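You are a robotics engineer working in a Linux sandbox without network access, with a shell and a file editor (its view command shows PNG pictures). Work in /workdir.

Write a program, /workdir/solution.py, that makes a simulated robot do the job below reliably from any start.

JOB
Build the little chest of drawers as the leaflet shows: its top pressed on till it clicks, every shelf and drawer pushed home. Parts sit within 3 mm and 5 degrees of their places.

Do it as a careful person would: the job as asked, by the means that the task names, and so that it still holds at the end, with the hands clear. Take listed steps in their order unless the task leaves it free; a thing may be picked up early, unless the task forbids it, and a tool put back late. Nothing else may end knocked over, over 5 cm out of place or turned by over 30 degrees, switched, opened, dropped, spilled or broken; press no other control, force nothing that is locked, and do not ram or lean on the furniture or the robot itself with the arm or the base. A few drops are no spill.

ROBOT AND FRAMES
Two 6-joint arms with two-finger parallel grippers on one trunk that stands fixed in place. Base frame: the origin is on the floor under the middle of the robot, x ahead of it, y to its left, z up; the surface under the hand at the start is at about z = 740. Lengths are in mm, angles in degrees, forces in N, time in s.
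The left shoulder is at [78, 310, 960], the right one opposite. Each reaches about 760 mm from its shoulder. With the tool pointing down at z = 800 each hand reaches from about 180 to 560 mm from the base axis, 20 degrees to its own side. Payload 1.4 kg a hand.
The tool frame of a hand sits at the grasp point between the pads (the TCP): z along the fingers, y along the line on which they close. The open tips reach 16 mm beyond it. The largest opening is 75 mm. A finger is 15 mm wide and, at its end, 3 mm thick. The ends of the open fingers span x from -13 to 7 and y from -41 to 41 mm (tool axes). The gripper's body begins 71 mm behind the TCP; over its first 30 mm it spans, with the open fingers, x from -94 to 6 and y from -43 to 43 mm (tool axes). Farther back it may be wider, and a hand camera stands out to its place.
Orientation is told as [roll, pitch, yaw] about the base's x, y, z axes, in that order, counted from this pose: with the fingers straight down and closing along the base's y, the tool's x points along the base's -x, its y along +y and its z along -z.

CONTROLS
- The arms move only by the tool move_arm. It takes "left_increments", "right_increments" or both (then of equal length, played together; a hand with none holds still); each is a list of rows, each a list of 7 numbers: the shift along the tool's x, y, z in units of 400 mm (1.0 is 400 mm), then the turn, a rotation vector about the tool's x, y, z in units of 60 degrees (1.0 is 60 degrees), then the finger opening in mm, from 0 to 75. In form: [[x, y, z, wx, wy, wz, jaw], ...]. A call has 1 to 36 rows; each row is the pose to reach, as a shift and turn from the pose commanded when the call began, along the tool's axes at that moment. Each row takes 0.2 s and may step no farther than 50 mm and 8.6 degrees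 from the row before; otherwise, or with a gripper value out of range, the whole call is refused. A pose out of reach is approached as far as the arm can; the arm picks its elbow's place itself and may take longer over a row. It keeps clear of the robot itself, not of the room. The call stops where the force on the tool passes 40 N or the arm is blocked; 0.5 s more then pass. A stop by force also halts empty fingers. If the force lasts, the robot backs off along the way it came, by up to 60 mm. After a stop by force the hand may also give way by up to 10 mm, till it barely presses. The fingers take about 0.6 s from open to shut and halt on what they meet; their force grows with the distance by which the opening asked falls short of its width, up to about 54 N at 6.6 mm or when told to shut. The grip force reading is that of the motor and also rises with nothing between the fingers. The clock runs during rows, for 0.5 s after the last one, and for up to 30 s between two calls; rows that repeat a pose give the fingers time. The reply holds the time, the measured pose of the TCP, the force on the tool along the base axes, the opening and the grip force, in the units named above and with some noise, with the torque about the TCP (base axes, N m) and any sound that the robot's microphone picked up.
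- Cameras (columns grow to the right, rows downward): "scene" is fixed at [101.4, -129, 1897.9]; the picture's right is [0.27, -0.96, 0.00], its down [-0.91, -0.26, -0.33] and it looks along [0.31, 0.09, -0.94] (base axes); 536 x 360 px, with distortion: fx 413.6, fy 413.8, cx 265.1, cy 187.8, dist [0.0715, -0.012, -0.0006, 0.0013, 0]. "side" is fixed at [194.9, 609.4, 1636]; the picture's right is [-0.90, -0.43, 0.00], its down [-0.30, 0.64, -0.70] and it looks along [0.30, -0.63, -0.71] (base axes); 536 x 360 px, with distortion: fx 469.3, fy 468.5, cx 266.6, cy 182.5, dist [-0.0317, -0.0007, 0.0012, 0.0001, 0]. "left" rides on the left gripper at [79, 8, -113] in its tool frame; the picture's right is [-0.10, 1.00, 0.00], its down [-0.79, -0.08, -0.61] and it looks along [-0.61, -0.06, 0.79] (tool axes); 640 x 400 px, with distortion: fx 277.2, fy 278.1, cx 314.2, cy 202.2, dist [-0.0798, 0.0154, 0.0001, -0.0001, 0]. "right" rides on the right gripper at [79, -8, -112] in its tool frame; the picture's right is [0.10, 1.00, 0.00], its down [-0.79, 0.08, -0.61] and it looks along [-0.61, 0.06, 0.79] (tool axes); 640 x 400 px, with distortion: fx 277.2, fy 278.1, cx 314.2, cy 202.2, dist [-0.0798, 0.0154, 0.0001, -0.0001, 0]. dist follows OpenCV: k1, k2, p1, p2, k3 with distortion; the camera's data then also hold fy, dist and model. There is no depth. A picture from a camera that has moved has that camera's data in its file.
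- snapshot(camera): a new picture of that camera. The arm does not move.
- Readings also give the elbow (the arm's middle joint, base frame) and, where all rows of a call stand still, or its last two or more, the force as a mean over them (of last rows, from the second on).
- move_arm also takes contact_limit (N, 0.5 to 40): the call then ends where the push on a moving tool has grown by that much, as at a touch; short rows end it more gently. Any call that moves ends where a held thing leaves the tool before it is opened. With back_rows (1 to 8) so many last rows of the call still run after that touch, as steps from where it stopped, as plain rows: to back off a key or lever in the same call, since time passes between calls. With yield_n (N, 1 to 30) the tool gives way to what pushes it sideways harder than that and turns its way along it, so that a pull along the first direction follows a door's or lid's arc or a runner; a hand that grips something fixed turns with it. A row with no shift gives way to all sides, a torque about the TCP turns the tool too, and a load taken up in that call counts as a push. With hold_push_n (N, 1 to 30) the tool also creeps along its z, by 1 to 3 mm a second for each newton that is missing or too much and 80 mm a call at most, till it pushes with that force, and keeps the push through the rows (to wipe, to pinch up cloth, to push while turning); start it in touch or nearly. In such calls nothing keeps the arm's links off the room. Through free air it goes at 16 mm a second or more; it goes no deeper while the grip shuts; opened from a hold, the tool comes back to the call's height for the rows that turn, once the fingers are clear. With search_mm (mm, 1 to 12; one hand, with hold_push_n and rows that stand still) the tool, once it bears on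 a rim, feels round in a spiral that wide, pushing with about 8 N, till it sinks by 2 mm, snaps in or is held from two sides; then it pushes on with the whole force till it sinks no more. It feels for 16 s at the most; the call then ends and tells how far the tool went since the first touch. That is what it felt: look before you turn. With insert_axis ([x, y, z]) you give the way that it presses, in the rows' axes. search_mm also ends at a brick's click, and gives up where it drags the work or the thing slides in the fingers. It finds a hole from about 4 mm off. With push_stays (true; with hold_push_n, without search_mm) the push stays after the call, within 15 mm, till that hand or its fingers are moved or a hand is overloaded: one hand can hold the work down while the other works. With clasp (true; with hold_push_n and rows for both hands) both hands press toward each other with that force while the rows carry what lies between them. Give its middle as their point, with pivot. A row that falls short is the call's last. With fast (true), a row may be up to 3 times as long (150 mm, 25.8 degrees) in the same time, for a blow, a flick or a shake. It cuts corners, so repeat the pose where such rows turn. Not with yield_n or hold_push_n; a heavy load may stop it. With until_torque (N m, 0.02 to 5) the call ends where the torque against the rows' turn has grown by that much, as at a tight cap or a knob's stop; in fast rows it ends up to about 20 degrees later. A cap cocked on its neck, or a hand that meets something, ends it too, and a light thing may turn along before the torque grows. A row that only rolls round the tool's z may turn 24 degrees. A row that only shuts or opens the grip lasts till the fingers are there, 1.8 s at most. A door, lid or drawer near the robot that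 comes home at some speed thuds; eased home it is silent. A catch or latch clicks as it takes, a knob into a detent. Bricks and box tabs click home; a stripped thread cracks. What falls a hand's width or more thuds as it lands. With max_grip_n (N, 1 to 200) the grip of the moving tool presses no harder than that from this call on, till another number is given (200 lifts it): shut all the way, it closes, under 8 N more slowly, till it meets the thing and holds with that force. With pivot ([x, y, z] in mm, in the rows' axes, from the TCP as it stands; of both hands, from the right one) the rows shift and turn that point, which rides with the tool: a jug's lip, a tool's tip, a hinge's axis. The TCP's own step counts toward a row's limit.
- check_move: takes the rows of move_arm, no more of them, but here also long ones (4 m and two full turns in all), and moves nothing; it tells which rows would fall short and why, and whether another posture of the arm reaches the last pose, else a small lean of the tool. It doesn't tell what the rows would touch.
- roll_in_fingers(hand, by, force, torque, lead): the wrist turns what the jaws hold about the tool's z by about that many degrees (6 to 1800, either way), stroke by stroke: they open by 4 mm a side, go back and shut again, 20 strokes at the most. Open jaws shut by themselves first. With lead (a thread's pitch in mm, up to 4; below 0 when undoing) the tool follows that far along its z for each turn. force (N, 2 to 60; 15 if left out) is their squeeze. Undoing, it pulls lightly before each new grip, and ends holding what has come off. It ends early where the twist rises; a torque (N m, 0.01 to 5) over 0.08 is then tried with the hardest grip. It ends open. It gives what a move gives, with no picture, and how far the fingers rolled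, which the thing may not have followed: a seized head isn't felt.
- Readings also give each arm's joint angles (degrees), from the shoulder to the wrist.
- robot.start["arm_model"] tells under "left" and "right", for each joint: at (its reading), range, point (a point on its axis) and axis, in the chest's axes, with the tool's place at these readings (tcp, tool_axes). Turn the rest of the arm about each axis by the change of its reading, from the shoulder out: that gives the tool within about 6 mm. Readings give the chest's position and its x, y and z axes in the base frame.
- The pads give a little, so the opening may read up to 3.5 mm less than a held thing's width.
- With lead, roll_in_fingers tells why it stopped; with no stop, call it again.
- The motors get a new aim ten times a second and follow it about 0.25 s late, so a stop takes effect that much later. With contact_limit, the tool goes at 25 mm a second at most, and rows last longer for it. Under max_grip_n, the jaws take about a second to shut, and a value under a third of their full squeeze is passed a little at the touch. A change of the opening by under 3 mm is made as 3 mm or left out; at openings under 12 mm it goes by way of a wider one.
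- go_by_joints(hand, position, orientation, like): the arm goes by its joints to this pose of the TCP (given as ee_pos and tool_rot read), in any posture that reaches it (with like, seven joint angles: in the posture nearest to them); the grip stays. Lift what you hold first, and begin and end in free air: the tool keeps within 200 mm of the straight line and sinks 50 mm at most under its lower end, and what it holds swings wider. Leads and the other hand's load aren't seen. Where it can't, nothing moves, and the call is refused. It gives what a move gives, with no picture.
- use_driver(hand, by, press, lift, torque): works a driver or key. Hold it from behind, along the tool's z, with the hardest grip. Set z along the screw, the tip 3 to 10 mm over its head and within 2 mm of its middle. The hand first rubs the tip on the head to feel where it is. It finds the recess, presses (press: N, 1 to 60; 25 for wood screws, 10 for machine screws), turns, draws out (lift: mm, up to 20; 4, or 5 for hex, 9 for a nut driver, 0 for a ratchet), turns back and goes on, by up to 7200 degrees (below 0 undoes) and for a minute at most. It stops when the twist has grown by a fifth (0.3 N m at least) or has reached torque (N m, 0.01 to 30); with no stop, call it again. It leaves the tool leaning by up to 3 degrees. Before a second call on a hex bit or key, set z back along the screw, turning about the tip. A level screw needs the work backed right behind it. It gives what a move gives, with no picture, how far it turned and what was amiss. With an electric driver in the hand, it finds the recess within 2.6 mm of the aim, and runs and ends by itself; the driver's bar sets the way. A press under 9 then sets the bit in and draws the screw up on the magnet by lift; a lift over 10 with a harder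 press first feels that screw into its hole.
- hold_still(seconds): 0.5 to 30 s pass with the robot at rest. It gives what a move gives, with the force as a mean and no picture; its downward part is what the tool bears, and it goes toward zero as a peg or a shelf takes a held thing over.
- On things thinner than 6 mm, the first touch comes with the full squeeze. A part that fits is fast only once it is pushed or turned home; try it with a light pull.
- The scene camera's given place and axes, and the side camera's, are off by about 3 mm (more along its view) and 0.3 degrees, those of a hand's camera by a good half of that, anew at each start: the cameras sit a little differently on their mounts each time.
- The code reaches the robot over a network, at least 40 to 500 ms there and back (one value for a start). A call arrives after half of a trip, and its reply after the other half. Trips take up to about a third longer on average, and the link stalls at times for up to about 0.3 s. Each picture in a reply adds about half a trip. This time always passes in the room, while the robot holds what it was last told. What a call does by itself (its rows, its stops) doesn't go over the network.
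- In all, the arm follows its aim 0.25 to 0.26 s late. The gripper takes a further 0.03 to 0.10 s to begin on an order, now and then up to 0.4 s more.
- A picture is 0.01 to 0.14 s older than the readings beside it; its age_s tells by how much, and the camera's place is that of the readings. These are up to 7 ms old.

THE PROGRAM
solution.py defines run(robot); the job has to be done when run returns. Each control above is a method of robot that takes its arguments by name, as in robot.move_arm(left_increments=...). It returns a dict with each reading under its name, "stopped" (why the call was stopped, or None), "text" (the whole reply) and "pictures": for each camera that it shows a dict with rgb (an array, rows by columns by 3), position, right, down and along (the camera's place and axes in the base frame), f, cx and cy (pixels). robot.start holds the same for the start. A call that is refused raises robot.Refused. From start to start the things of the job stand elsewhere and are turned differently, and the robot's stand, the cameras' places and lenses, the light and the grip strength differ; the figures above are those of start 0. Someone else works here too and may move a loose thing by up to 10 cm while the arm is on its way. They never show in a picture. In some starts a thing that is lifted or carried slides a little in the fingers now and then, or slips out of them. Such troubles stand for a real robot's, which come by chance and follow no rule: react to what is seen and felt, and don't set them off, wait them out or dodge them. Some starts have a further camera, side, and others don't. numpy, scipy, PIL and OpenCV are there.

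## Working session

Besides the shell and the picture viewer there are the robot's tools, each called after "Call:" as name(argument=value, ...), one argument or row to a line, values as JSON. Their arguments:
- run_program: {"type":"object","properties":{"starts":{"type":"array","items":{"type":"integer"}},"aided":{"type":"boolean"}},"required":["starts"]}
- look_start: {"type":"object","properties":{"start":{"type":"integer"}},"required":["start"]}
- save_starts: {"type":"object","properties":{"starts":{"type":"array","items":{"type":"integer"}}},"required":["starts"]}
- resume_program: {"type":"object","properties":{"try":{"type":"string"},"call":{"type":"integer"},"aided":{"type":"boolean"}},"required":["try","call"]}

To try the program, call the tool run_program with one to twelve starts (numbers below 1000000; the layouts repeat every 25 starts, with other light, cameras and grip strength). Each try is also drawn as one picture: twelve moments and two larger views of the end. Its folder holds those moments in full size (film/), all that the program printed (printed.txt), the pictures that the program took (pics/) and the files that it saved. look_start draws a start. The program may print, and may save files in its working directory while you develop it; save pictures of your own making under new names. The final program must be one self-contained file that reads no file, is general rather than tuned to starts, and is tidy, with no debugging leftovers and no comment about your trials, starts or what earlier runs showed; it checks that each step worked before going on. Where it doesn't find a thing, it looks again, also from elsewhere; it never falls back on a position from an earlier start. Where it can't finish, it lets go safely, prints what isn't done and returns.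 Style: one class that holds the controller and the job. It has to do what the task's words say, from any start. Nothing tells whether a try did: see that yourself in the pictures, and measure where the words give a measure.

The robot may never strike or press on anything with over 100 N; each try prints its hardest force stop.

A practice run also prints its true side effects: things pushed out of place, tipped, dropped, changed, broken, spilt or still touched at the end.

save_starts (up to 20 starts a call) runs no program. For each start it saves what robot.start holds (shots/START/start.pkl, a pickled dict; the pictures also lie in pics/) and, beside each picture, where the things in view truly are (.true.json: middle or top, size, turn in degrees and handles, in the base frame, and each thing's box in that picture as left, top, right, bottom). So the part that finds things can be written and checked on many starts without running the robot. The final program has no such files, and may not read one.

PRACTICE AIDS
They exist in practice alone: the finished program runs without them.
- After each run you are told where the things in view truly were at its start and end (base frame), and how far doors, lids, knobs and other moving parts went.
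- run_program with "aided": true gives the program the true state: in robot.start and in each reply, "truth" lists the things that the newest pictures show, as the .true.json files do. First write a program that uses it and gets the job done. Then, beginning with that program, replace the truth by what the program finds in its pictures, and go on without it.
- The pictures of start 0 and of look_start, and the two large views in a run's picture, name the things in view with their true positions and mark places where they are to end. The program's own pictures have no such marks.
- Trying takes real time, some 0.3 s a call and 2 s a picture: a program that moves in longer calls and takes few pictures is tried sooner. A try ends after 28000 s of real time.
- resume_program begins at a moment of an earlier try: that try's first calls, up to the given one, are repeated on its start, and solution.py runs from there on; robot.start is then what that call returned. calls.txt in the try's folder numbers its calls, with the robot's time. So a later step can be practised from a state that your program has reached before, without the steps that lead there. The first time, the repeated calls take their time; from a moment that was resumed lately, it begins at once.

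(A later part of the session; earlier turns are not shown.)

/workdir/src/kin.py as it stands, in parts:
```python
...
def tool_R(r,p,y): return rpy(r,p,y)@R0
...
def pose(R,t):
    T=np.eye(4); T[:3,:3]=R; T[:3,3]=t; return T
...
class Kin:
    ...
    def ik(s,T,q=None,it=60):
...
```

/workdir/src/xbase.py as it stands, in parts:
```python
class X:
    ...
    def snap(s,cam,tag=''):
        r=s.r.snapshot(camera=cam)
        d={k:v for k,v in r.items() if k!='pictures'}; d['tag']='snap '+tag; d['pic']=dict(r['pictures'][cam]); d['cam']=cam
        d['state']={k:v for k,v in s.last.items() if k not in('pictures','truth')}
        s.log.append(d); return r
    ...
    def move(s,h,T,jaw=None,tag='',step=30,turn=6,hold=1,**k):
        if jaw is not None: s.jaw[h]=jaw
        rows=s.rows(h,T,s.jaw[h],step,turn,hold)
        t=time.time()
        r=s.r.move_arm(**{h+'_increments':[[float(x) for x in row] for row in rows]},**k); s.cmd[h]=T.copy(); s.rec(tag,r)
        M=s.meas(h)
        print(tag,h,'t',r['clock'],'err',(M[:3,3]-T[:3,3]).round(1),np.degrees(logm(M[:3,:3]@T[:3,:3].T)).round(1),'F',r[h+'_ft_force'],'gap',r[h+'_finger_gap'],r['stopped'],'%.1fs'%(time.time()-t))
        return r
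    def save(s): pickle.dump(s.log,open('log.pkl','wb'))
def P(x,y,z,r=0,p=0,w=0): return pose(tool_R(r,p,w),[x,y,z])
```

View /workdir/tmp/a.png

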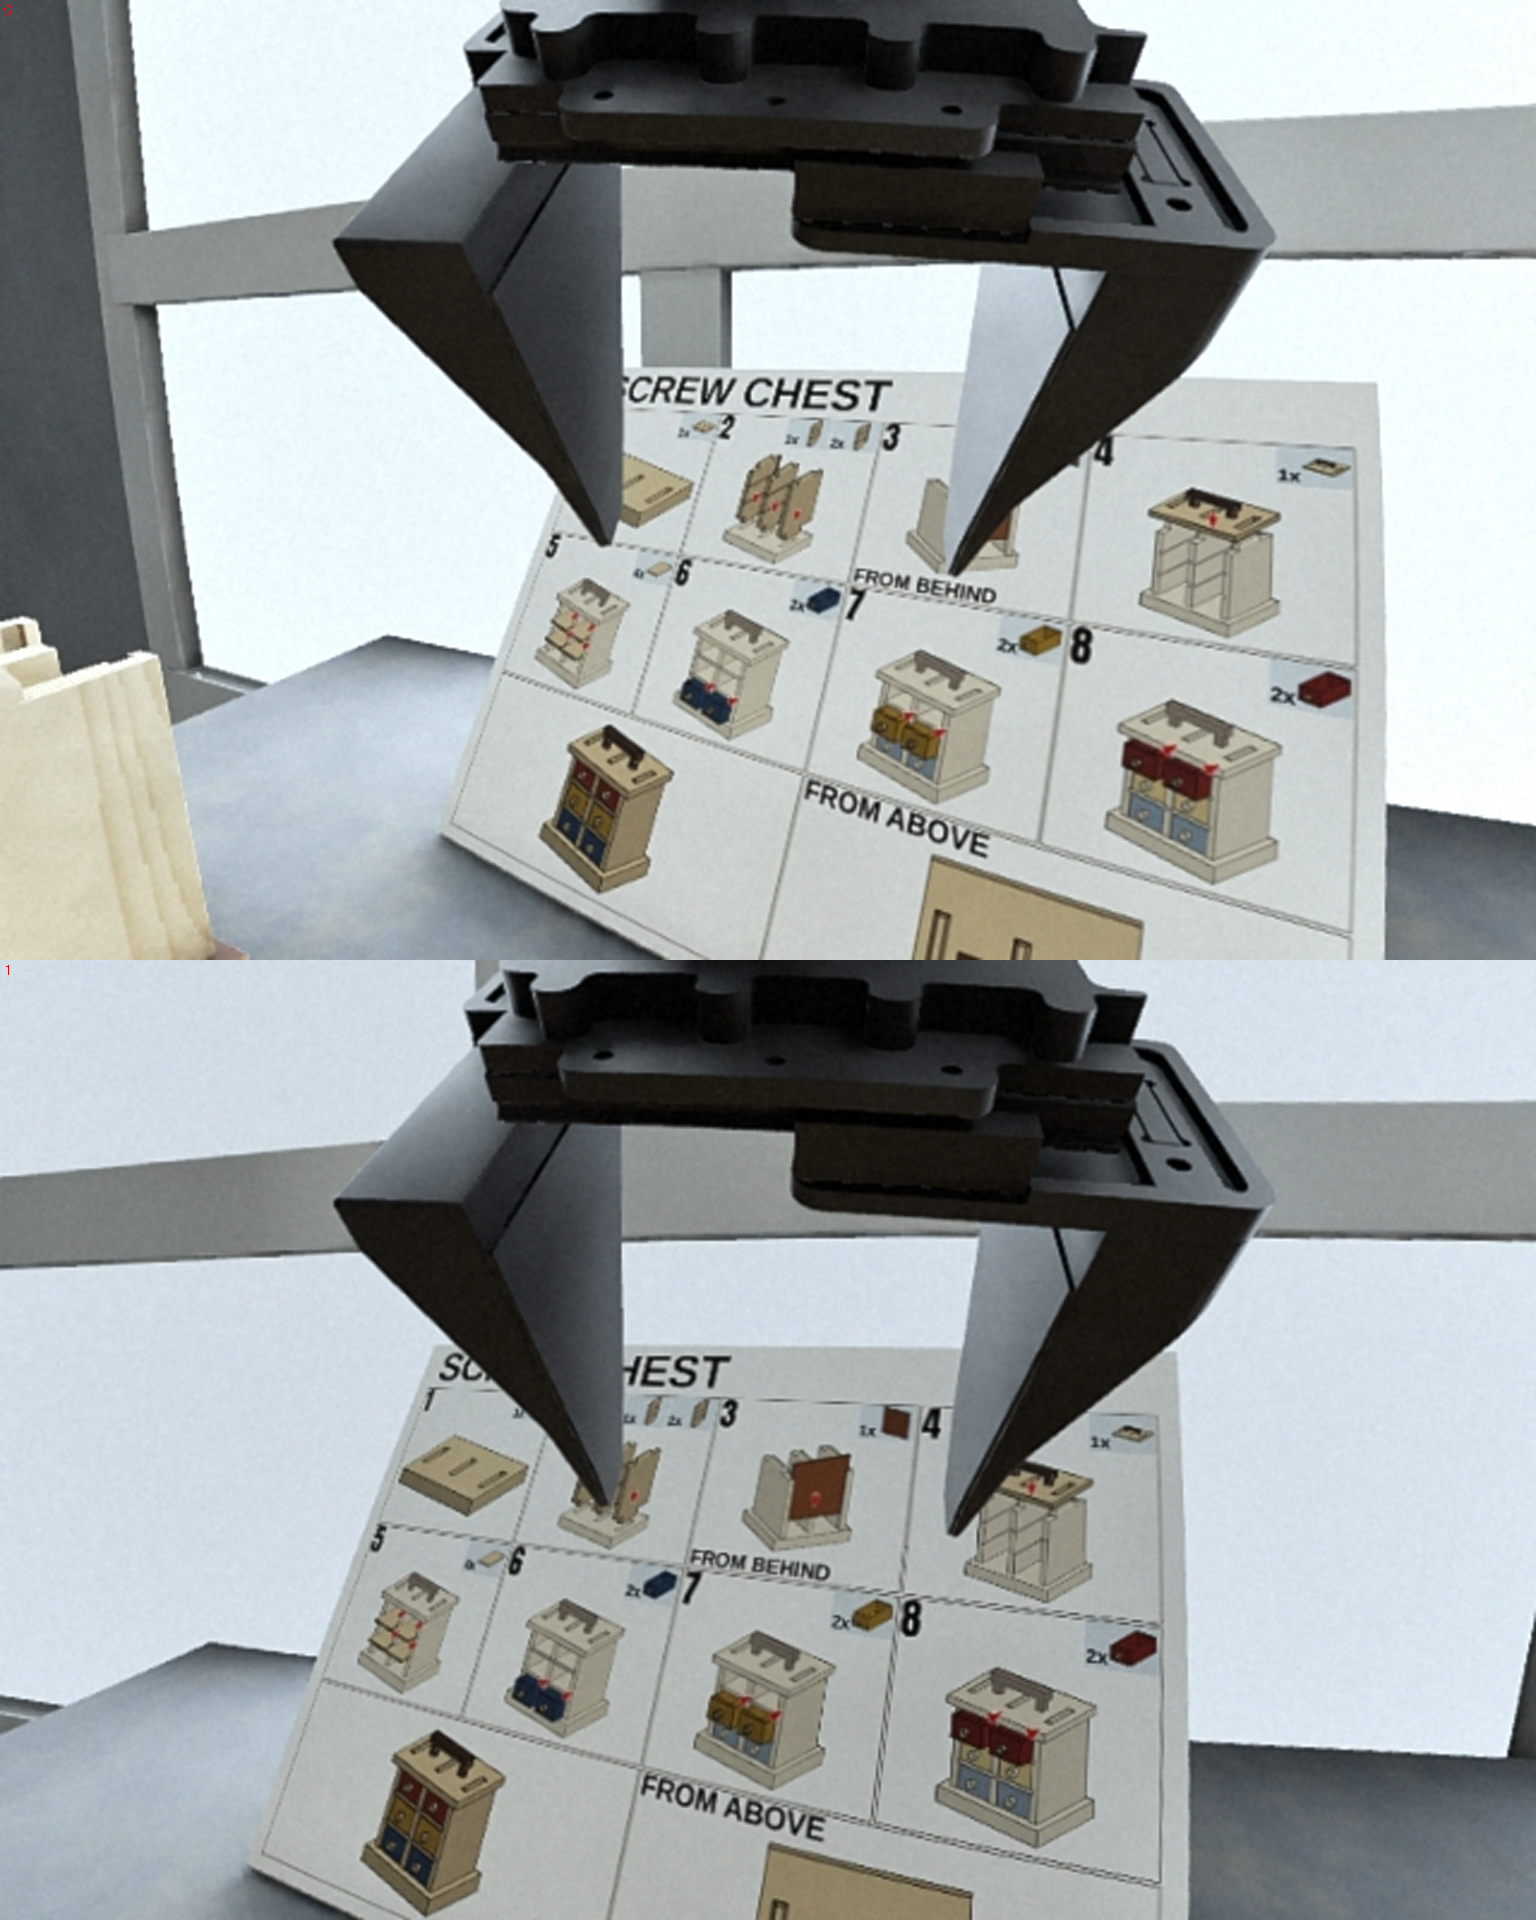

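View /workdir/tmp/b.png

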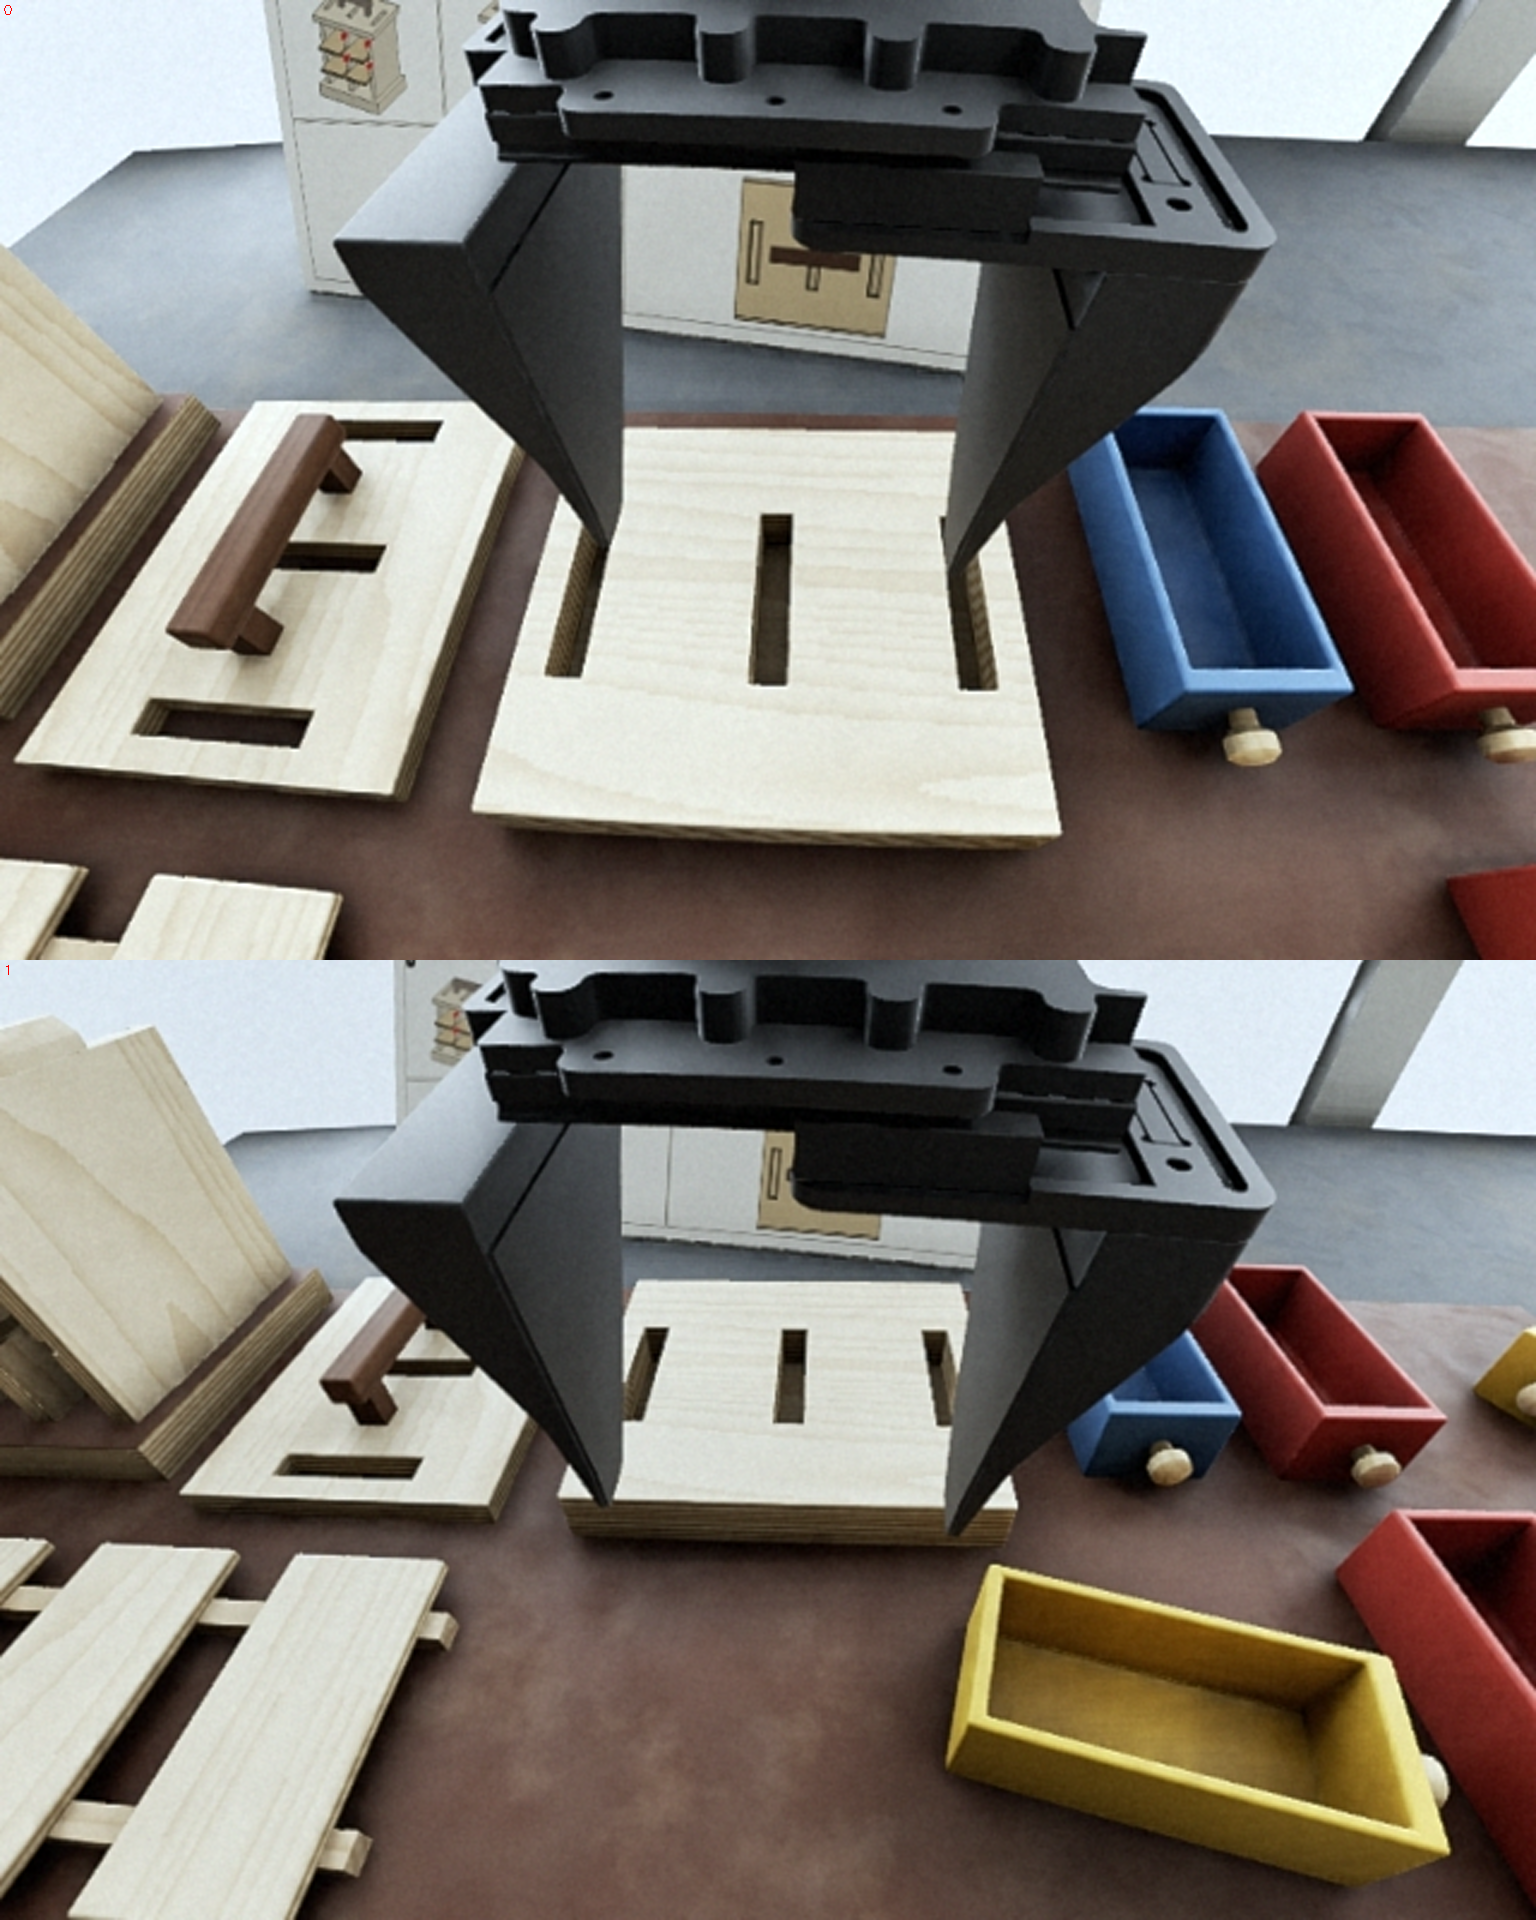

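View /workdir/tmp/c.png

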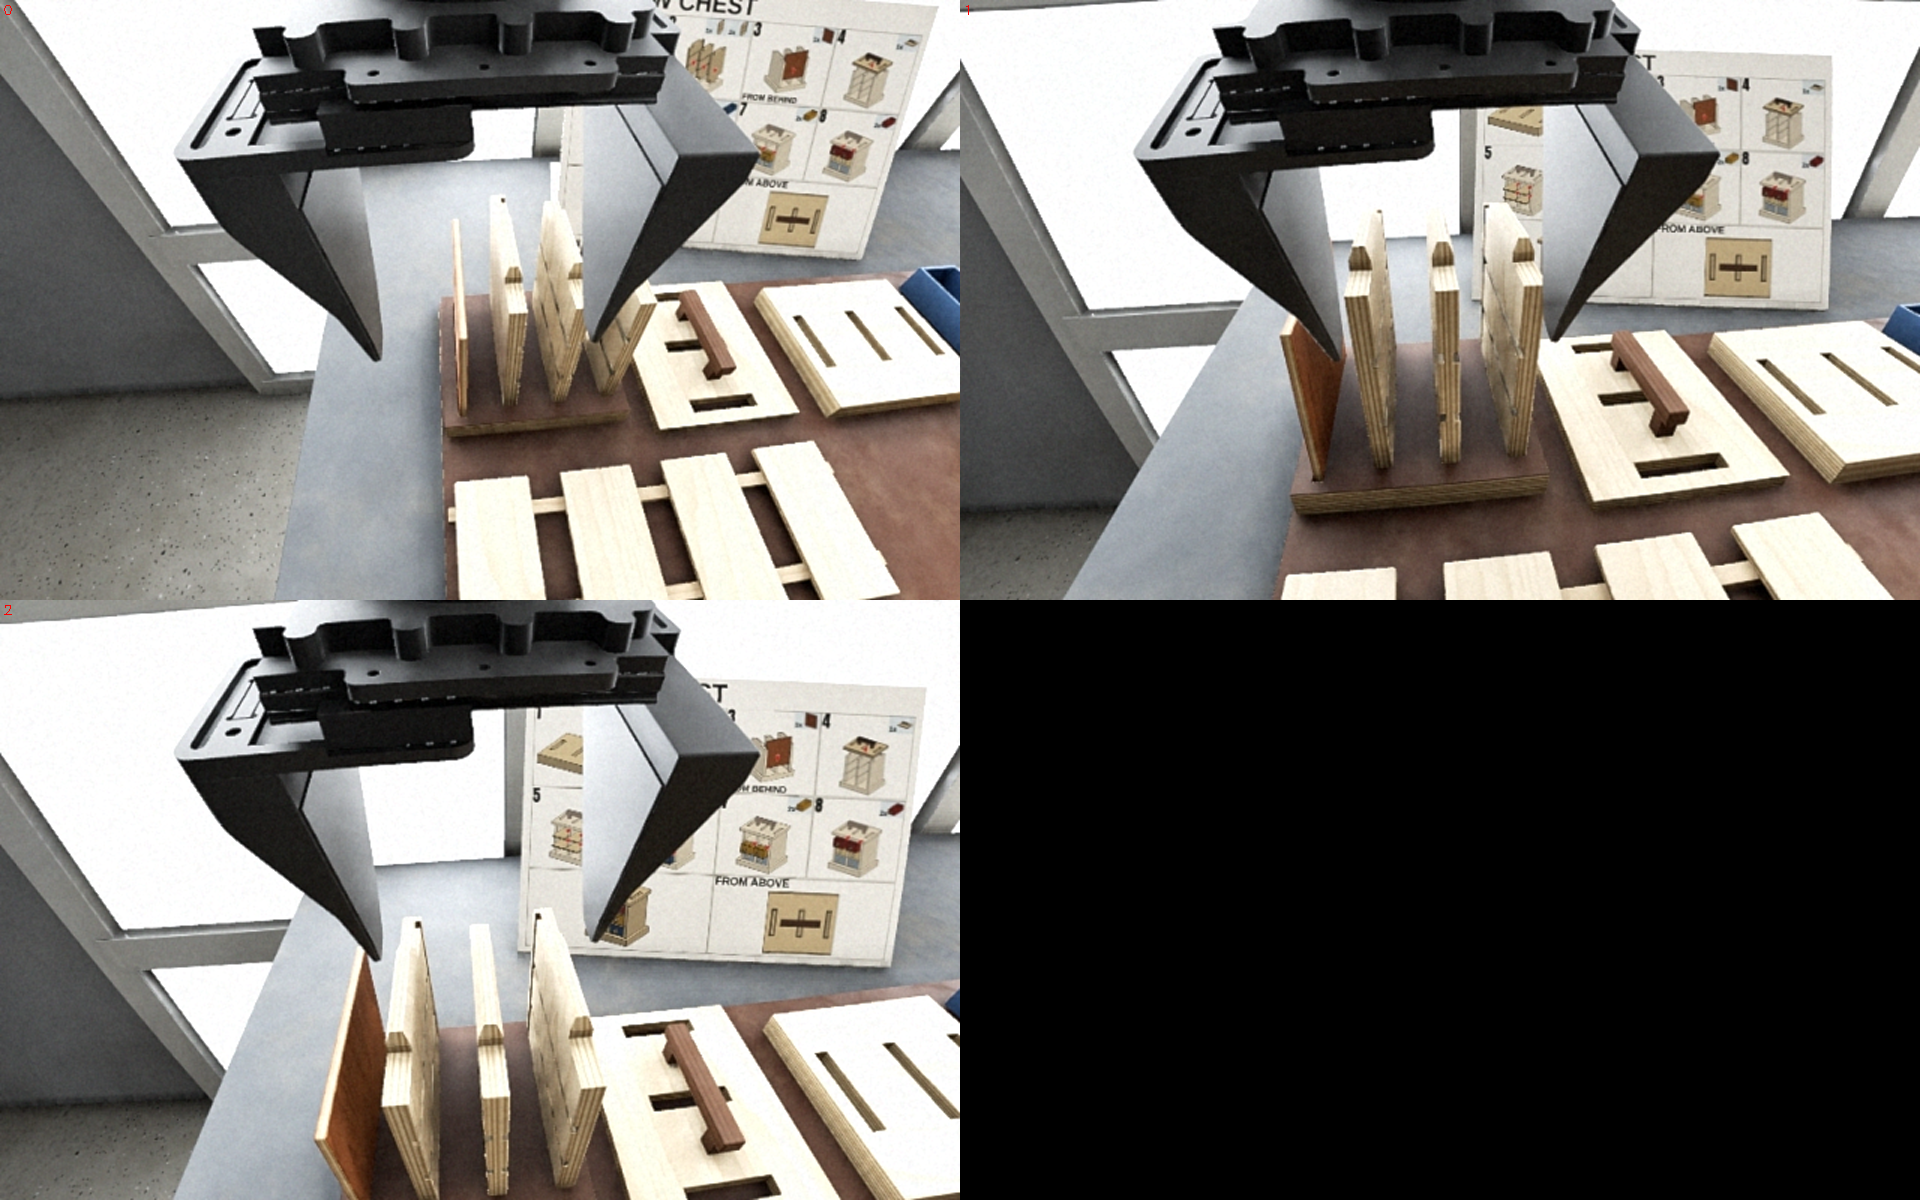

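```bash
cd /workdir; cat > src/x2.py <<'E'
def run(robot):
    x=X(robot)
    x.move('right',P(400,-300,950,0,0,0),tag='a',jaw=0)
    x.move('right',P(400,-120,830,0,0,0),tag='b')
    for i in range(1,7): x.move('right',P(400+2*i,-120,830,0,0,0),tag='dx')
    for i in range(1,9): x.move('right',P(412-2*i,-120,830,0,0,0),tag='-dx')
    for i in range(1,7): x.move('right',P(396,-120+2*i,830,0,0,0),tag='dy')
    for i in range(1,9): x.move('right',P(396,-108-2*i,830,0,0,0),tag='-dy')
    for i in range(1,7): x.move('right',P(396,-124,830+2*i,0,0,0),tag='dz')
    for z in (820,800,780,770,765,760,755,750,740,730,720): x.move('right',P(396,-124,z,0,0,0),tag='down%d'%z)
    x.move('right',P(396,-124,850,0,0,0),tag='up')
    x.move('right',P(530,-160,850,0,-15,0),tag='over')
    x.snap('right','over')
    x.move('right',P(600,-160,850,0,-25,0),tag='over')
    x.move('right',P(625,-130,850,0,-25,0),tag='behind')
    x.move('right',P(625,-130,770,0,-25,0),tag='behind')
    x.snap('scene','behind')
    for k in range(1,11): x.move('right',P(625-10*k,-130,770,0,-25,0),tag='pull')
    r=x.snap('scene','pulled')
    x.move('right',P(560,-130,950,0,-25,0),tag='up')
    x.move('right',P(400,-160,950,0,0,0),tag='up')
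    r=x.snap('right','pulled'); print(r['truth'][-1])
    x.save()
E
cat src/kin.py src/xbase.py src/x2.py > solution.py
```

```text
(no output)
```

Call:
run_program(
  starts=[0],
  aided=true,
)

```text
start 0: the program ran to its end; ended at 73 s after 68 calls; force stops 0; side effects: none; picture: runs/005_start0/film.png
truly, at the start (base frame, mm): chest side middle [556.0, 228.0, 833.0], turned -90.0 degrees; chest divider middle [550.0, 184.0, 833.0], turned -90.0 degrees; chest side middle [556.0, 140.0, 833.0], turned -90.0 degrees; chest back panel middle [550.0, 267.0, 820.0], turned 0.0 degrees; chest shelf middle [375.0, 250.0, 761.0], turned -90.0 degrees; chest shelf middle [375.0, 164.0, 761.0], turned -90.0 degrees; chest shelf middle [375.0, 78.0, 761.0], turned -90.0 degrees; chest shelf middle [375.0, -8.0, 761.0], turned -90.0 degrees; blue screw drawer middle [439.0, -551.0, 768.0], turned 160.0 degrees; blue screw drawer middle [542.0, -310.0, 768.0], turned -90.0 degrees; yellow screw drawer middle [381.0, -281.0, 768.0], turned -16.0 degrees; yellow screw drawer middle [552.0, -557.0, 768.0], turned -156.0 degrees; red screw drawer middle [543.0, -395.0, 768.0], turned -90.0 degrees; red screw drawer middle [383.0, -395.0, 768.0], turned -90.0 degrees; chest top middle [545.0, 27.0, 771.0], turned 0.0 degrees; hinge box middle [360.0, -785.0, 748.0], turned -6.0 degrees
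truly, at the end (base frame, mm): chest side middle [556.0, 228.0, 833.0], turned -90.0 degrees; chest divider middle [550.0, 184.0, 833.0], turned -90.0 degrees; chest side middle [556.0, 140.0, 833.0], turned -90.0 degrees; chest back panel middle [550.0, 267.0, 820.0], turned 0.0 degrees; chest shelf middle [375.0, 250.0, 761.0], turned -90.0 degrees; chest shelf middle [375.0, 164.0, 761.0], turned -90.0 degrees; chest shelf middle [375.0, 78.0, 761.0], turned -90.0 degrees; chest shelf middle [375.0, -8.0, 761.0], turned -90.0 degrees; blue screw drawer middle [439.0, -551.0, 768.0], turned 160.0 degrees; blue screw drawer middle [542.0, -310.0, 768.0], turned -90.0 degrees; yellow screw drawer middle [359.0, -287.0, 768.0], turned 4.0 degrees; yellow screw drawer middle [552.0, -557.0, 768.0], turned -156.0 degrees; red screw drawer middle [542.0, -395.0, 768.0], turned -90.0 degrees; red screw drawer middle [382.0, -395.0, 768.0], turned -90.0 degrees; chest top middle [545.0, 27.0, 771.0], turned 0.0 degrees; chest plinth middle [449.0, -162.0, 761.0], turned -84.0 degrees
5s
down770 right t 43.2 err [2.7 3.5 6.6] [ 0.6 -0.2 -0.1] F [0.4, 0.2, 2.4] gap 0.0 None 0.3s
down765 right t 44.2 err [3.  3.8 6.1] [ 0.6 -0.1 -0.1] F [-0.6, 0.9, 3.0] gap 0.0 None 0.3s
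down760 right t 45.2 err [2.2 3.6 6.8] [ 0.6 -0.2 -0.1] F [0.7, 0.2, 1.5] gap 0.0 None 0.3s
down755 right t 46.3 err [2.5 3.8 9.2] [ 0.7 -0.3 -0.1] F [-2.8, -0.7, 4.6] gap 0.0 None 0.5s
down750 right t 47.3 err [ 2.5  3.8 14.1] [ 0.7 -0.3 -0.1] F [-1.8, -0.8, 5.9] gap 0.0 None 0.8s
down740 right t 48.3 err [ 2.5  3.6 23.7] [ 0.7 -0.3 -0.1] F [-3.5, -1.6, 10.8] gap 0.0 None 0.6s
down730 right t 49.3 err [ 2.6  3.8 32.7] [ 0.7 -0.2 -0.1] F [-6.2, -1.1, 15.5] gap 0.0 None 0.6s
down720 right t 50.3 err [ 2.1  3.8 42.2] [ 0.7 -0.1 -0.1] F [-7.8, -3.5, 19.3] gap 0.0 None 0.6s
up right t 52.1 err [-5.3  0.1 -8.1] [ 0.1  1.3 -0. ] F [0.0, -0.2, -2.7] gap 0.0 None 0.6s
over right t 53.9 err [-2.4  4.1  4.1] [ 0.7  0.3 -0.1] F [-8.2, -2.6, -1.0] gap 0.0 None 0.7s
over right t 55.5 err [-5.6  3.1  4.6] [0.5 0.5 0.1] F [-10.5, -2.3, -0.5] gap 0.0 None 0.4s
behind right t 56.5 err [ -6.1 -10.2   4.3] [ 0.5 -0.6  0.2] F [-5.2, -1.8, 0.8] gap 0.0 None 0.3s
behind right t 57.9 err [ -9.4 -10.5  -0.9] [-0.1  1.2  0.3] F [3.4, 0.9, 2.9] gap 0.0 None 0.6s
pull right t 59.1 err [ 0.1 -9.9 -0.4] [ 0.4 -1.   0.2] F [14.3, 4.0, -0.2] gap 0.0 None 0.7s
pull right t 60.1 err [ 7.5 -8.9  1.1] [ 0.6 -2.8 -0.1] F [10.2, 1.5, -1.4] gap 0.0 None 0.6s
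pull right t 61.1 err [ 6.5 -6.7  1.2] [ 0.5 -2.5 -0. ] F [10.7, 1.9, -0.6] gap 0.0 None 0.5s
pull right t 62.1 err [ 7.4 -6.7  1.8] [ 0.6 -2.7 -0.1] F [9.5, 2.2, -0.8] gap 0.0 None 0.6s
pull right t 63.1 err [ 7.2 -6.3  2.1] [ 0.7 -2.6  0.1] F [9.2, 2.4, -1.3] gap 0.0 None 0.6s
pull right t 64.1 err [ 8.6 -6.3  2.5] [ 0.8 -2.7 -0. ] F [9.4, 2.5, -0.7] gap 0.0 None 0.8s
pull right t 65.2 err [10.1 -6.8  3. ] [ 1.  -3.2 -0. ] F [8.3, 2.1, -1.3] gap 0.0 None 0.7s
pull right t 66.2 err [ 9.2 -6.3  3.9] [ 1. -3. -0.] F [8.0, 1.7, -1.0] gap 0.0 None 0.7s
pull right t 67.2 err [ 9.7 -4.5  4. ] [ 1.  -3.2 -0. ] F [11.1, 3.7, -2.8] gap 0.0 None 0.6s
pull right t 68.2 err [ 9.3 -4.2  4.2] [ 1.1 -3.1 -0.1] F [8.4, 2.2, -0.7] gap 0.0 None 0.6s
up right t 70.5 err [-5.6 -6.9  4.5] [-0.  -1.  -0.3] F [-16.3, -5.8, -6.3] gap 0.0 None 1.0s
up right t 72.6 err [-4.7 -8.2 -3.2] [-0.4 -0.   0.6] F [2.4, 1.4, 1.0] gap 0.0 None 0.8s
{'name': 'chest plinth', 'centre': [449.0, -162.0, 761.0], 'size': [168.0, 148.0, 24.0], 'yaw': -84.0, 'tilt': 0, 'foot_top_z': [749.0, 773.0]}
```

```bash
cd /workdir; head -40 runs/005_start0/printed.txt | cut -c1-110
```

```text
a right t 2.4 err [-1.4 -0.8  2.5] [ 0.2 -0.5  0.2] F [-6.0, -1.1, -1.9] gap 0.0 None 0.6s
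b right t 4.8 err [-1.8 -1.   5.9] [0.3 0.6 0.2] F [-5.4, -3.8, 0.8] gap 0.0 None 0.6s
dx right t 5.8 err [-3.1 -0.6  5.1] [0.3 0.6 0.2] F [-5.2, -2.4, 0.3] gap 0.0 None 0.3s
dx right t 6.8 err [-2.1  0.7  4.3] [0.4 0.4 0.2] F [-6.1, -3.0, -0.4] gap 0.0 None 0.5s
dx right t 7.8 err [-1.3  1.5  4.3] [0.5 0.1 0.2] F [-6.2, -3.0, 0.0] gap 0.0 None 0.3s
dx right t 8.8 err [-1.6  1.5  3.4] [0.5 0.1 0.1] F [-5.0, -2.3, 0.4] gap 0.0 None 0.3s
dx right t 9.9 err [-0.6  1.8  2.7] [ 0.6 -0.1  0. ] F [-6.0, -1.2, -0.3] gap 0.0 None 0.3s
dx right t 10.9 err [-0.1  3.1  2.8] [ 0.7 -0.2  0. ] F [-5.9, -3.3, 0.0] gap 0.0 None 0.3s
-dx right t 11.9 err [2.1 3.1 2.8] [ 0.7 -0.3  0. ] F [-0.5, 0.6, 0.8] gap 0.0 None 0.5s
-dx right t 12.9 err [2.5 3.1 1.8] [ 0.6 -0.1  0. ] F [2.3, 0.9, 1.7] gap 0.0 None 0.2s
-dx right t 13.9 err [ 1.7  1.3 -0.2] [ 0.4  0.4 -0. ] F [6.6, 2.6, 0.2] gap 0.0 None 0.2s
-dx right t 14.9 err [ 0.   0.6 -2.3] [0.1 1.  0.1] F [4.7, 1.9, 0.3] gap 0.0 None 0.3s
-dx right t 15.9 err [-1.4 -0.7 -5. ] [-0.1  1.5  0.1] F [6.2, 1.9, 0.1] gap 0.0 None 0.3s
-dx right t 16.9 err [-1.6 -1.2 -5. ] [-0.1  1.6  0.2] F [4.3, 2.4, -1.4] gap 0.0 None 0.4s
-dx right t 17.9 err [-1.1 -1.5 -5.6] [-0.1  1.5  0.2] F [7.6, 3.0, -1.3] gap 0.0 None 0.3s
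-dx right t 19.0 err [-1.7 -2.1 -5.4] [-0.1  1.5  0.2] F [5.9, 1.4, -0.5] gap 0.0 None 0.2s
dy right t 20.0 err [-2.4 -2.4 -5.2] [-0.1  1.5  0.2] F [3.5, 0.4, -1.6] gap 0.0 None 0.3s
dy right t 21.0 err [-3.1 -3.1 -5.3] [-0.1  1.5  0.2] F [1.1, -0.1, -1.4] gap 0.0 None 0.3s
dy right t 22.0 err [-4.  -3.3 -5.1] [-0.1  1.5  0.1] F [1.4, -0.7, -1.5] gap 0.0 None 0.4s
dy right t 23.0 err [-4.2 -2.9 -4.6] [-0.1  1.4  0.2] F [2.7, -0.3, -1.5] gap 0.0 None 0.3s
dy right t 24.0 err [-2.1 -2.8 -3.4] [0.1 1.  0.2] F [-3.1, -1.9, -0.3] gap 0.0 None 0.2s
dy right t 25.0 err [-1.5 -3.  -2.6] [0.2 0.8 0.2] F [-3.4, -2.4, -1.0] gap 0.0 None 0.3s
-dy right t 26.0 err [-1.4 -1.2 -2.6] [0.2 0.8 0.2] F [-3.0, -1.6, -0.6] gap 0.0 None 0.3s
-dy right t 27.1 err [-0.8  0.  -2.2] [0.2 0.7 0.1] F [0.9, 0.7, -0.4] gap 0.0 None 0.5s
-dy right t 28.1 err [-0.6  1.6 -2.3] [ 0.2  0.7 -0. ] F [2.6, -0.2, 0.1] gap 0.0 None 0.3s
-dy right t 29.1 err [-0.8  2.6 -2.6] [ 0.2  0.8 -0. ] F [4.8, 2.2, -0.4] gap 0.0 None 0.3s
-dy right t 30.1 err [-0.8  2.6 -2.9] [ 0.1  0.9 -0.1] F [3.6, 4.2, -0.2] gap 0.0 None 0.3s
-dy right t 31.1 err [-2.6  3.3 -4.4] [ 0.   1.2 -0.1] F [5.9, 2.9, 0.3] gap 0.0 None 0.2s
-dy right t 32.1 err [-3.7  2.5 -5.1] [-0.1  1.4 -0.2] F [4.3, 4.0, -0.4] gap 0.0 None 0.4s
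-dy right t 33.1 err [-3.6  1.7 -5.1] [-0.1  1.4 -0.1] F [5.8, 2.9, -1.0] gap 0.0 None 0.2s
dz right t 34.1 err [-3.7  1.6 -6.8] [-0.1  1.4 -0.1] F [3.1, 2.7, -1.5] gap 0.0 None 0.3s
dz right t 35.1 err [-3.4  2.  -7. ] [ 0.   1.2 -0.1] F [2.6, 1.8, -1.2] gap 0.0 None 0.3s
dz right t 36.1 err [-3.7  2.  -8.1] [ 0.   1.3 -0.1] F [1.5, 0.4, -3.1] gap 0.0 None 0.3s
dz right t 37.2 err [-4.1  1.4 -9.1] [-0.1  1.4 -0.1] F [-0.1, 1.1, -3.4] gap 0.0 None 0.5s
dz right t 38.2 err [-4.2  1.3 -9.9] [-0.1  1.4 -0.1] F [-0.5, -0.6, -2.1] gap 0.0 None 0.2s
dz right t 39.2 err [ -4.1   1.6 -10.7] [-0.1  1.4 -0.1] F [0.8, 1.3, -2.7] gap 0.0 None 0.2s
down820 right t 40.2 err [3.2 4.4 6.9] [ 0.8 -0.5 -0.1] F [0.4, 0.8, 1.5] gap 0.0 None 0.2s
down800 right t 41.2 err [3.5 3.9 5.7] [ 0.6 -0.2 -0.1] F [0.3, -0.1, 2.1] gap 0.0 None 0.3s
down780 right t 42.2 err [3.  3.6 5.3] [ 0.6 -0.1 -0.1] F [0.2, 0.4, 1.3] gap 0.0 None 0.5s
down770 right t 43.2 err [2.7 3.5 6.6] [ 0.6 -0.2 -0.1] F [0.4, 0.2, 2.4] gap 0.0 None 0.3s
```

View /workdir/runs/005_start0/film.png

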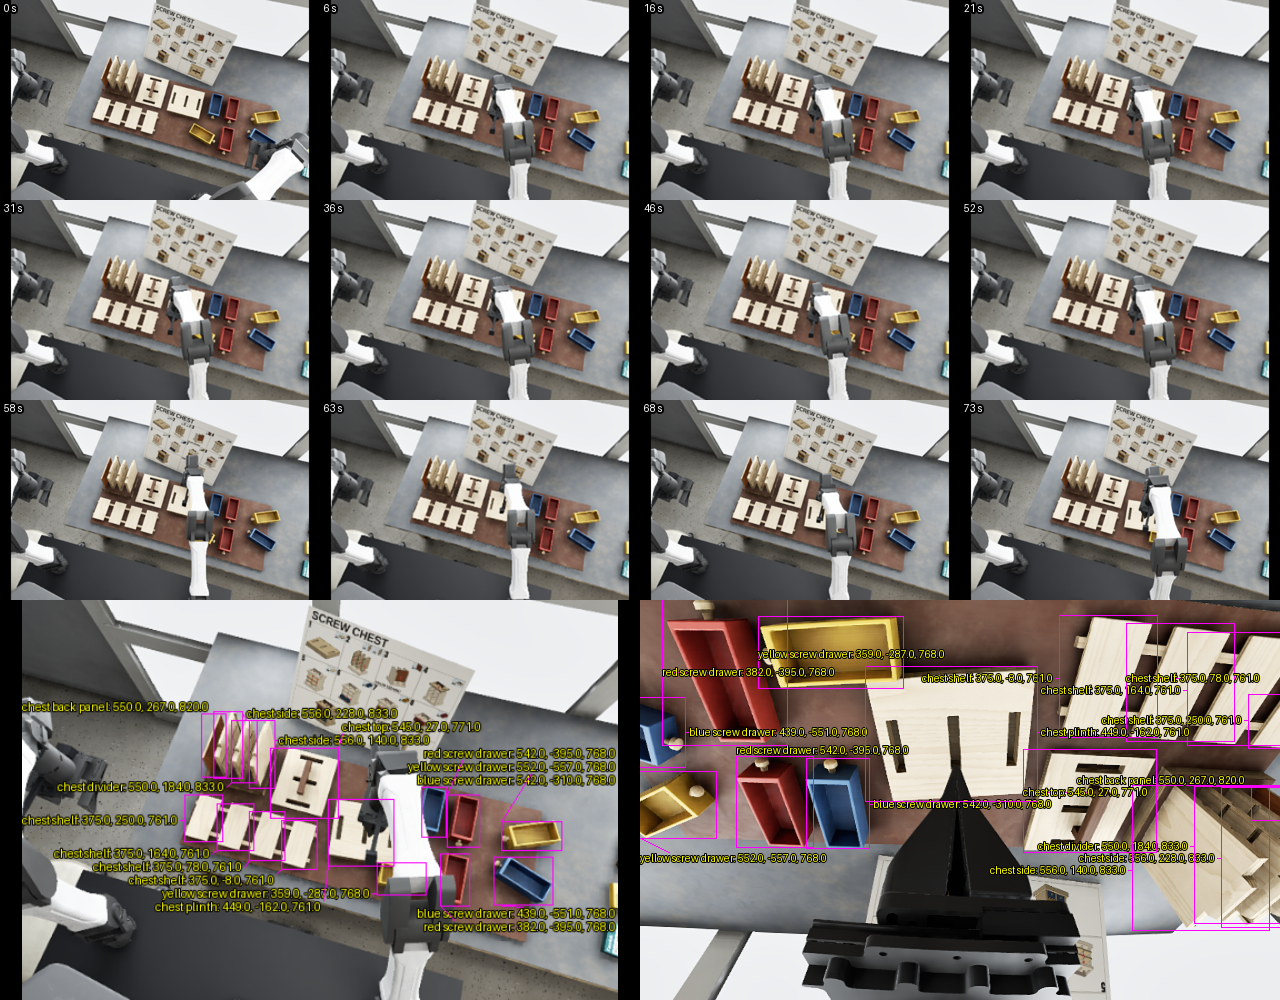

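```bash
cd /workdir; python3 - <<'E'
import sys; sys.path.insert(0,'/workdir/src')
from kin import *
np.set_printoptions(precision=2,suppress=True,linewidth=170,sign=' ')
d=pickle.load(open('shots/0/start.pkl','rb')); K=Kin(d,'right')
L=pickle.load(open('runs/005_start0/log.pkl','rb'))
qp=None
for r in L[:46]:
    if 'cmd' not in r: continue
    qm=np.radians(r['right_joint angles'])[[0,1,3,4,5,6]]
    M=pose(tool_R(*r['right_tool_rot']),r['right_ee_pos'])
    qm,_=K.ik(M,qm); qc,_=K.ik(r['cmd']['right'],qm)
    if qp is not None: print('%8s'%r['tag'],'dcmd',np.degrees(qc-qp),'err',np.degrees(qm-qc))
    qp=qc
E
```

```text
       b dcmd [ 25.11  14.82   4.62 -19.44  -0.    25.11] err [-0.21 -0.5  -0.47  1.38 -0.52 -0.41]
      dx dcmd [-0.11  0.39 -0.67  0.28  0.   -0.11] err [-0.08 -0.65 -0.01  1.08 -0.52 -0.28]
      dx dcmd [-0.11  0.39 -0.67  0.28  0.   -0.11] err [ 0.02 -0.48 -0.14  0.81 -0.53 -0.18]
      dx dcmd [-0.11  0.39 -0.68  0.29  0.   -0.11] err [ 0.08 -0.55 -0.07  0.5  -0.5  -0.12]
      dx dcmd [-0.11  0.39 -0.68  0.29 -0.   -0.11] err [ 0.09 -0.54  0.14  0.29 -0.5  -0.01]
      dx dcmd [-0.11  0.4  -0.7   0.3  -0.   -0.11] err [ 0.06 -0.49  0.18 -0.03 -0.5   0.06]
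      dx dcmd [-0.11  0.4  -0.7   0.3   0.   -0.11] err [ 0.17 -0.41 -0.   -0.07 -0.55  0.17]
     -dx dcmd [ 0.11 -0.4   0.7  -0.3  -0.    0.11] err [ 0.06 -0.05 -0.63  0.12 -0.51  0.06]
     -dx dcmd [ 0.11 -0.4   0.69 -0.3  -0.    0.11] err [ 0.04  0.32 -1.01  0.35 -0.5   0.04]
     -dx dcmd [ 0.11 -0.4   0.69 -0.29 -0.    0.11] err [-0.14  0.68 -1.05  0.57 -0.53 -0.14]
     -dx dcmd [ 0.11 -0.39  0.68 -0.29  0.    0.11] err [-0.11  1.1  -1.16  0.93 -0.51 -0.22]
     -dx dcmd [ 0.11 -0.39  0.67 -0.28 -0.    0.11] err [-0.21  1.45 -1.01  0.96 -0.54 -0.31]
     -dx dcmd [ 0.11 -0.39  0.67 -0.28 -0.    0.11] err [-0.26  1.47 -1.    1.03 -0.58 -0.47]
     -dx dcmd [ 0.12 -0.38  0.66 -0.28 -0.    0.12] err [-0.31  1.5  -0.92  0.82 -0.54 -0.52]
     -dx dcmd [ 0.12 -0.38  0.65 -0.27 -0.    0.12] err [-0.35  1.31 -0.63  0.72 -0.54 -0.56]
      dy dcmd [ 0.25  0.18 -0.31  0.13 -0.    0.25] err [-0.35  1.13 -0.37  0.64 -0.54 -0.56]
      dy dcmd [ 0.24  0.18 -0.31  0.13 -0.    0.24] err [-0.4   0.94 -0.02  0.48 -0.55 -0.6 ]
      dy dcmd [ 0.24  0.19 -0.32  0.13 -0.    0.24] err [-0.38  0.72  0.31  0.37 -0.56 -0.48]
      dy dcmd [ 0.24  0.19 -0.32  0.14 -0.    0.24] err [-0.29  0.59  0.39  0.33 -0.52 -0.49]
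      dy dcmd [ 0.24  0.19 -0.33  0.14 -0.    0.24] err [-0.4   0.47  0.22  0.17 -0.53 -0.6 ]
      dy dcmd [ 0.24  0.19 -0.33  0.14 -0.    0.24] err [-0.46  0.28  0.31  0.04 -0.53 -0.66]
     -dy dcmd [-0.24 -0.19  0.33 -0.14  0.   -0.24] err [-0.25  0.47 -0.02  0.18 -0.53 -0.45]
     -dy dcmd [-0.24 -0.19  0.33 -0.14 -0.   -0.24] err [-0.13  0.57 -0.31  0.28 -0.49 -0.24]
     -dy dcmd [-0.24 -0.19  0.32 -0.13  0.   -0.24] err [ 0.04  0.76 -0.61  0.39 -0.49  0.04]
     -dy dcmd [-0.24 -0.18  0.32 -0.13 -0.   -0.25] err [ 0.16  0.92 -0.8   0.51 -0.53  0.15]
     -dy dcmd [-0.24 -0.18  0.31 -0.13  0.   -0.24] err [ 0.17  1.07 -0.95  0.65 -0.48  0.26]
     -dy dcmd [-0.25 -0.18  0.31 -0.13  0.   -0.25] err [ 0.34  1.21 -0.77  0.64 -0.52  0.44]
     -dy dcmd [-0.25 -0.18  0.31 -0.13  0.   -0.25] err [ 0.3   1.2  -0.53  0.63 -0.51  0.5 ]
     -dy dcmd [-0.25 -0.18  0.3  -0.13  0.   -0.25] err [ 0.21  1.15 -0.44  0.6  -0.5   0.3 ]
      dz dcmd [-0.   -0.17 -0.2   0.37 -0.    0.  ] err [ 0.2   1.27 -0.22  0.27 -0.5   0.3 ]
      dz dcmd [-0.   -0.17 -0.2   0.37 -0.   -0.  ] err [ 0.23  1.16 -0.03 -0.04 -0.51  0.33]
      dz dcmd [ 0.   -0.17 -0.21  0.37  0.    0.  ] err [ 0.23  1.27  0.06 -0.16 -0.55  0.33]
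      dz dcmd [-0.   -0.16 -0.21  0.37 -0.    0.  ] err [ 0.2   1.35  0.21 -0.24 -0.5   0.29]
      dz dcmd [-0.   -0.16 -0.21  0.37 -0.    0.  ] err [ 0.2   1.38  0.35 -0.42 -0.5   0.29]
      dz dcmd [-0.   -0.16 -0.22  0.38  0.    0.  ] err [ 0.23  1.48  0.37 -0.54 -0.51  0.32]
 down820 dcmd [-0.    1.87  2.2  -4.07 -0.   -0.  ] err [ 0.15 -0.36 -1.18  0.74 -0.51  0.25]
 down800 dcmd [ 0.    1.96  1.61 -3.56  0.    0.  ] err [ 0.09 -0.   -1.49  1.05 -0.46  0.19]
 down780 dcmd [ 0.    2.19  1.24 -3.43  0.   -0.  ] err [ 0.07 -0.07 -1.28  1.01 -0.5   0.17]
 down770 dcmd [-0.    1.17  0.49 -1.66 -0.    0.  ] err [ 0.09 -0.41 -1.05  1.02 -0.46  0.19]
 down765 dcmd [ 0.    0.61  0.21 -0.82  0.    0.  ] err [ 0.09 -0.21 -1.27  1.13 -0.5   0.19]
 down760 dcmd [-0.    0.62  0.19 -0.81 -0.   -0.  ] err [ 0.13 -0.55 -0.85  0.96 -0.46  0.23]
 down755 dcmd [-0.    0.63  0.17 -0.8  -0.    0.  ] err [ 0.12 -0.91 -0.84  1.18 -0.51  0.22]
 down750 dcmd [-0.    0.64  0.14 -0.79  0.    0.  ] err [ 0.12 -1.54 -0.98  1.96 -0.51  0.22]
 down740 dcmd [-0.    1.32  0.22 -1.55  0.    0.  ] err [ 0.09 -2.83 -1.16  3.42 -0.51  0.19]
 down730 dcmd [-0.    1.37  0.14 -1.5   0.    0.  ] err [ 0.09 -3.97 -1.45  4.94 -0.55  0.19]
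```

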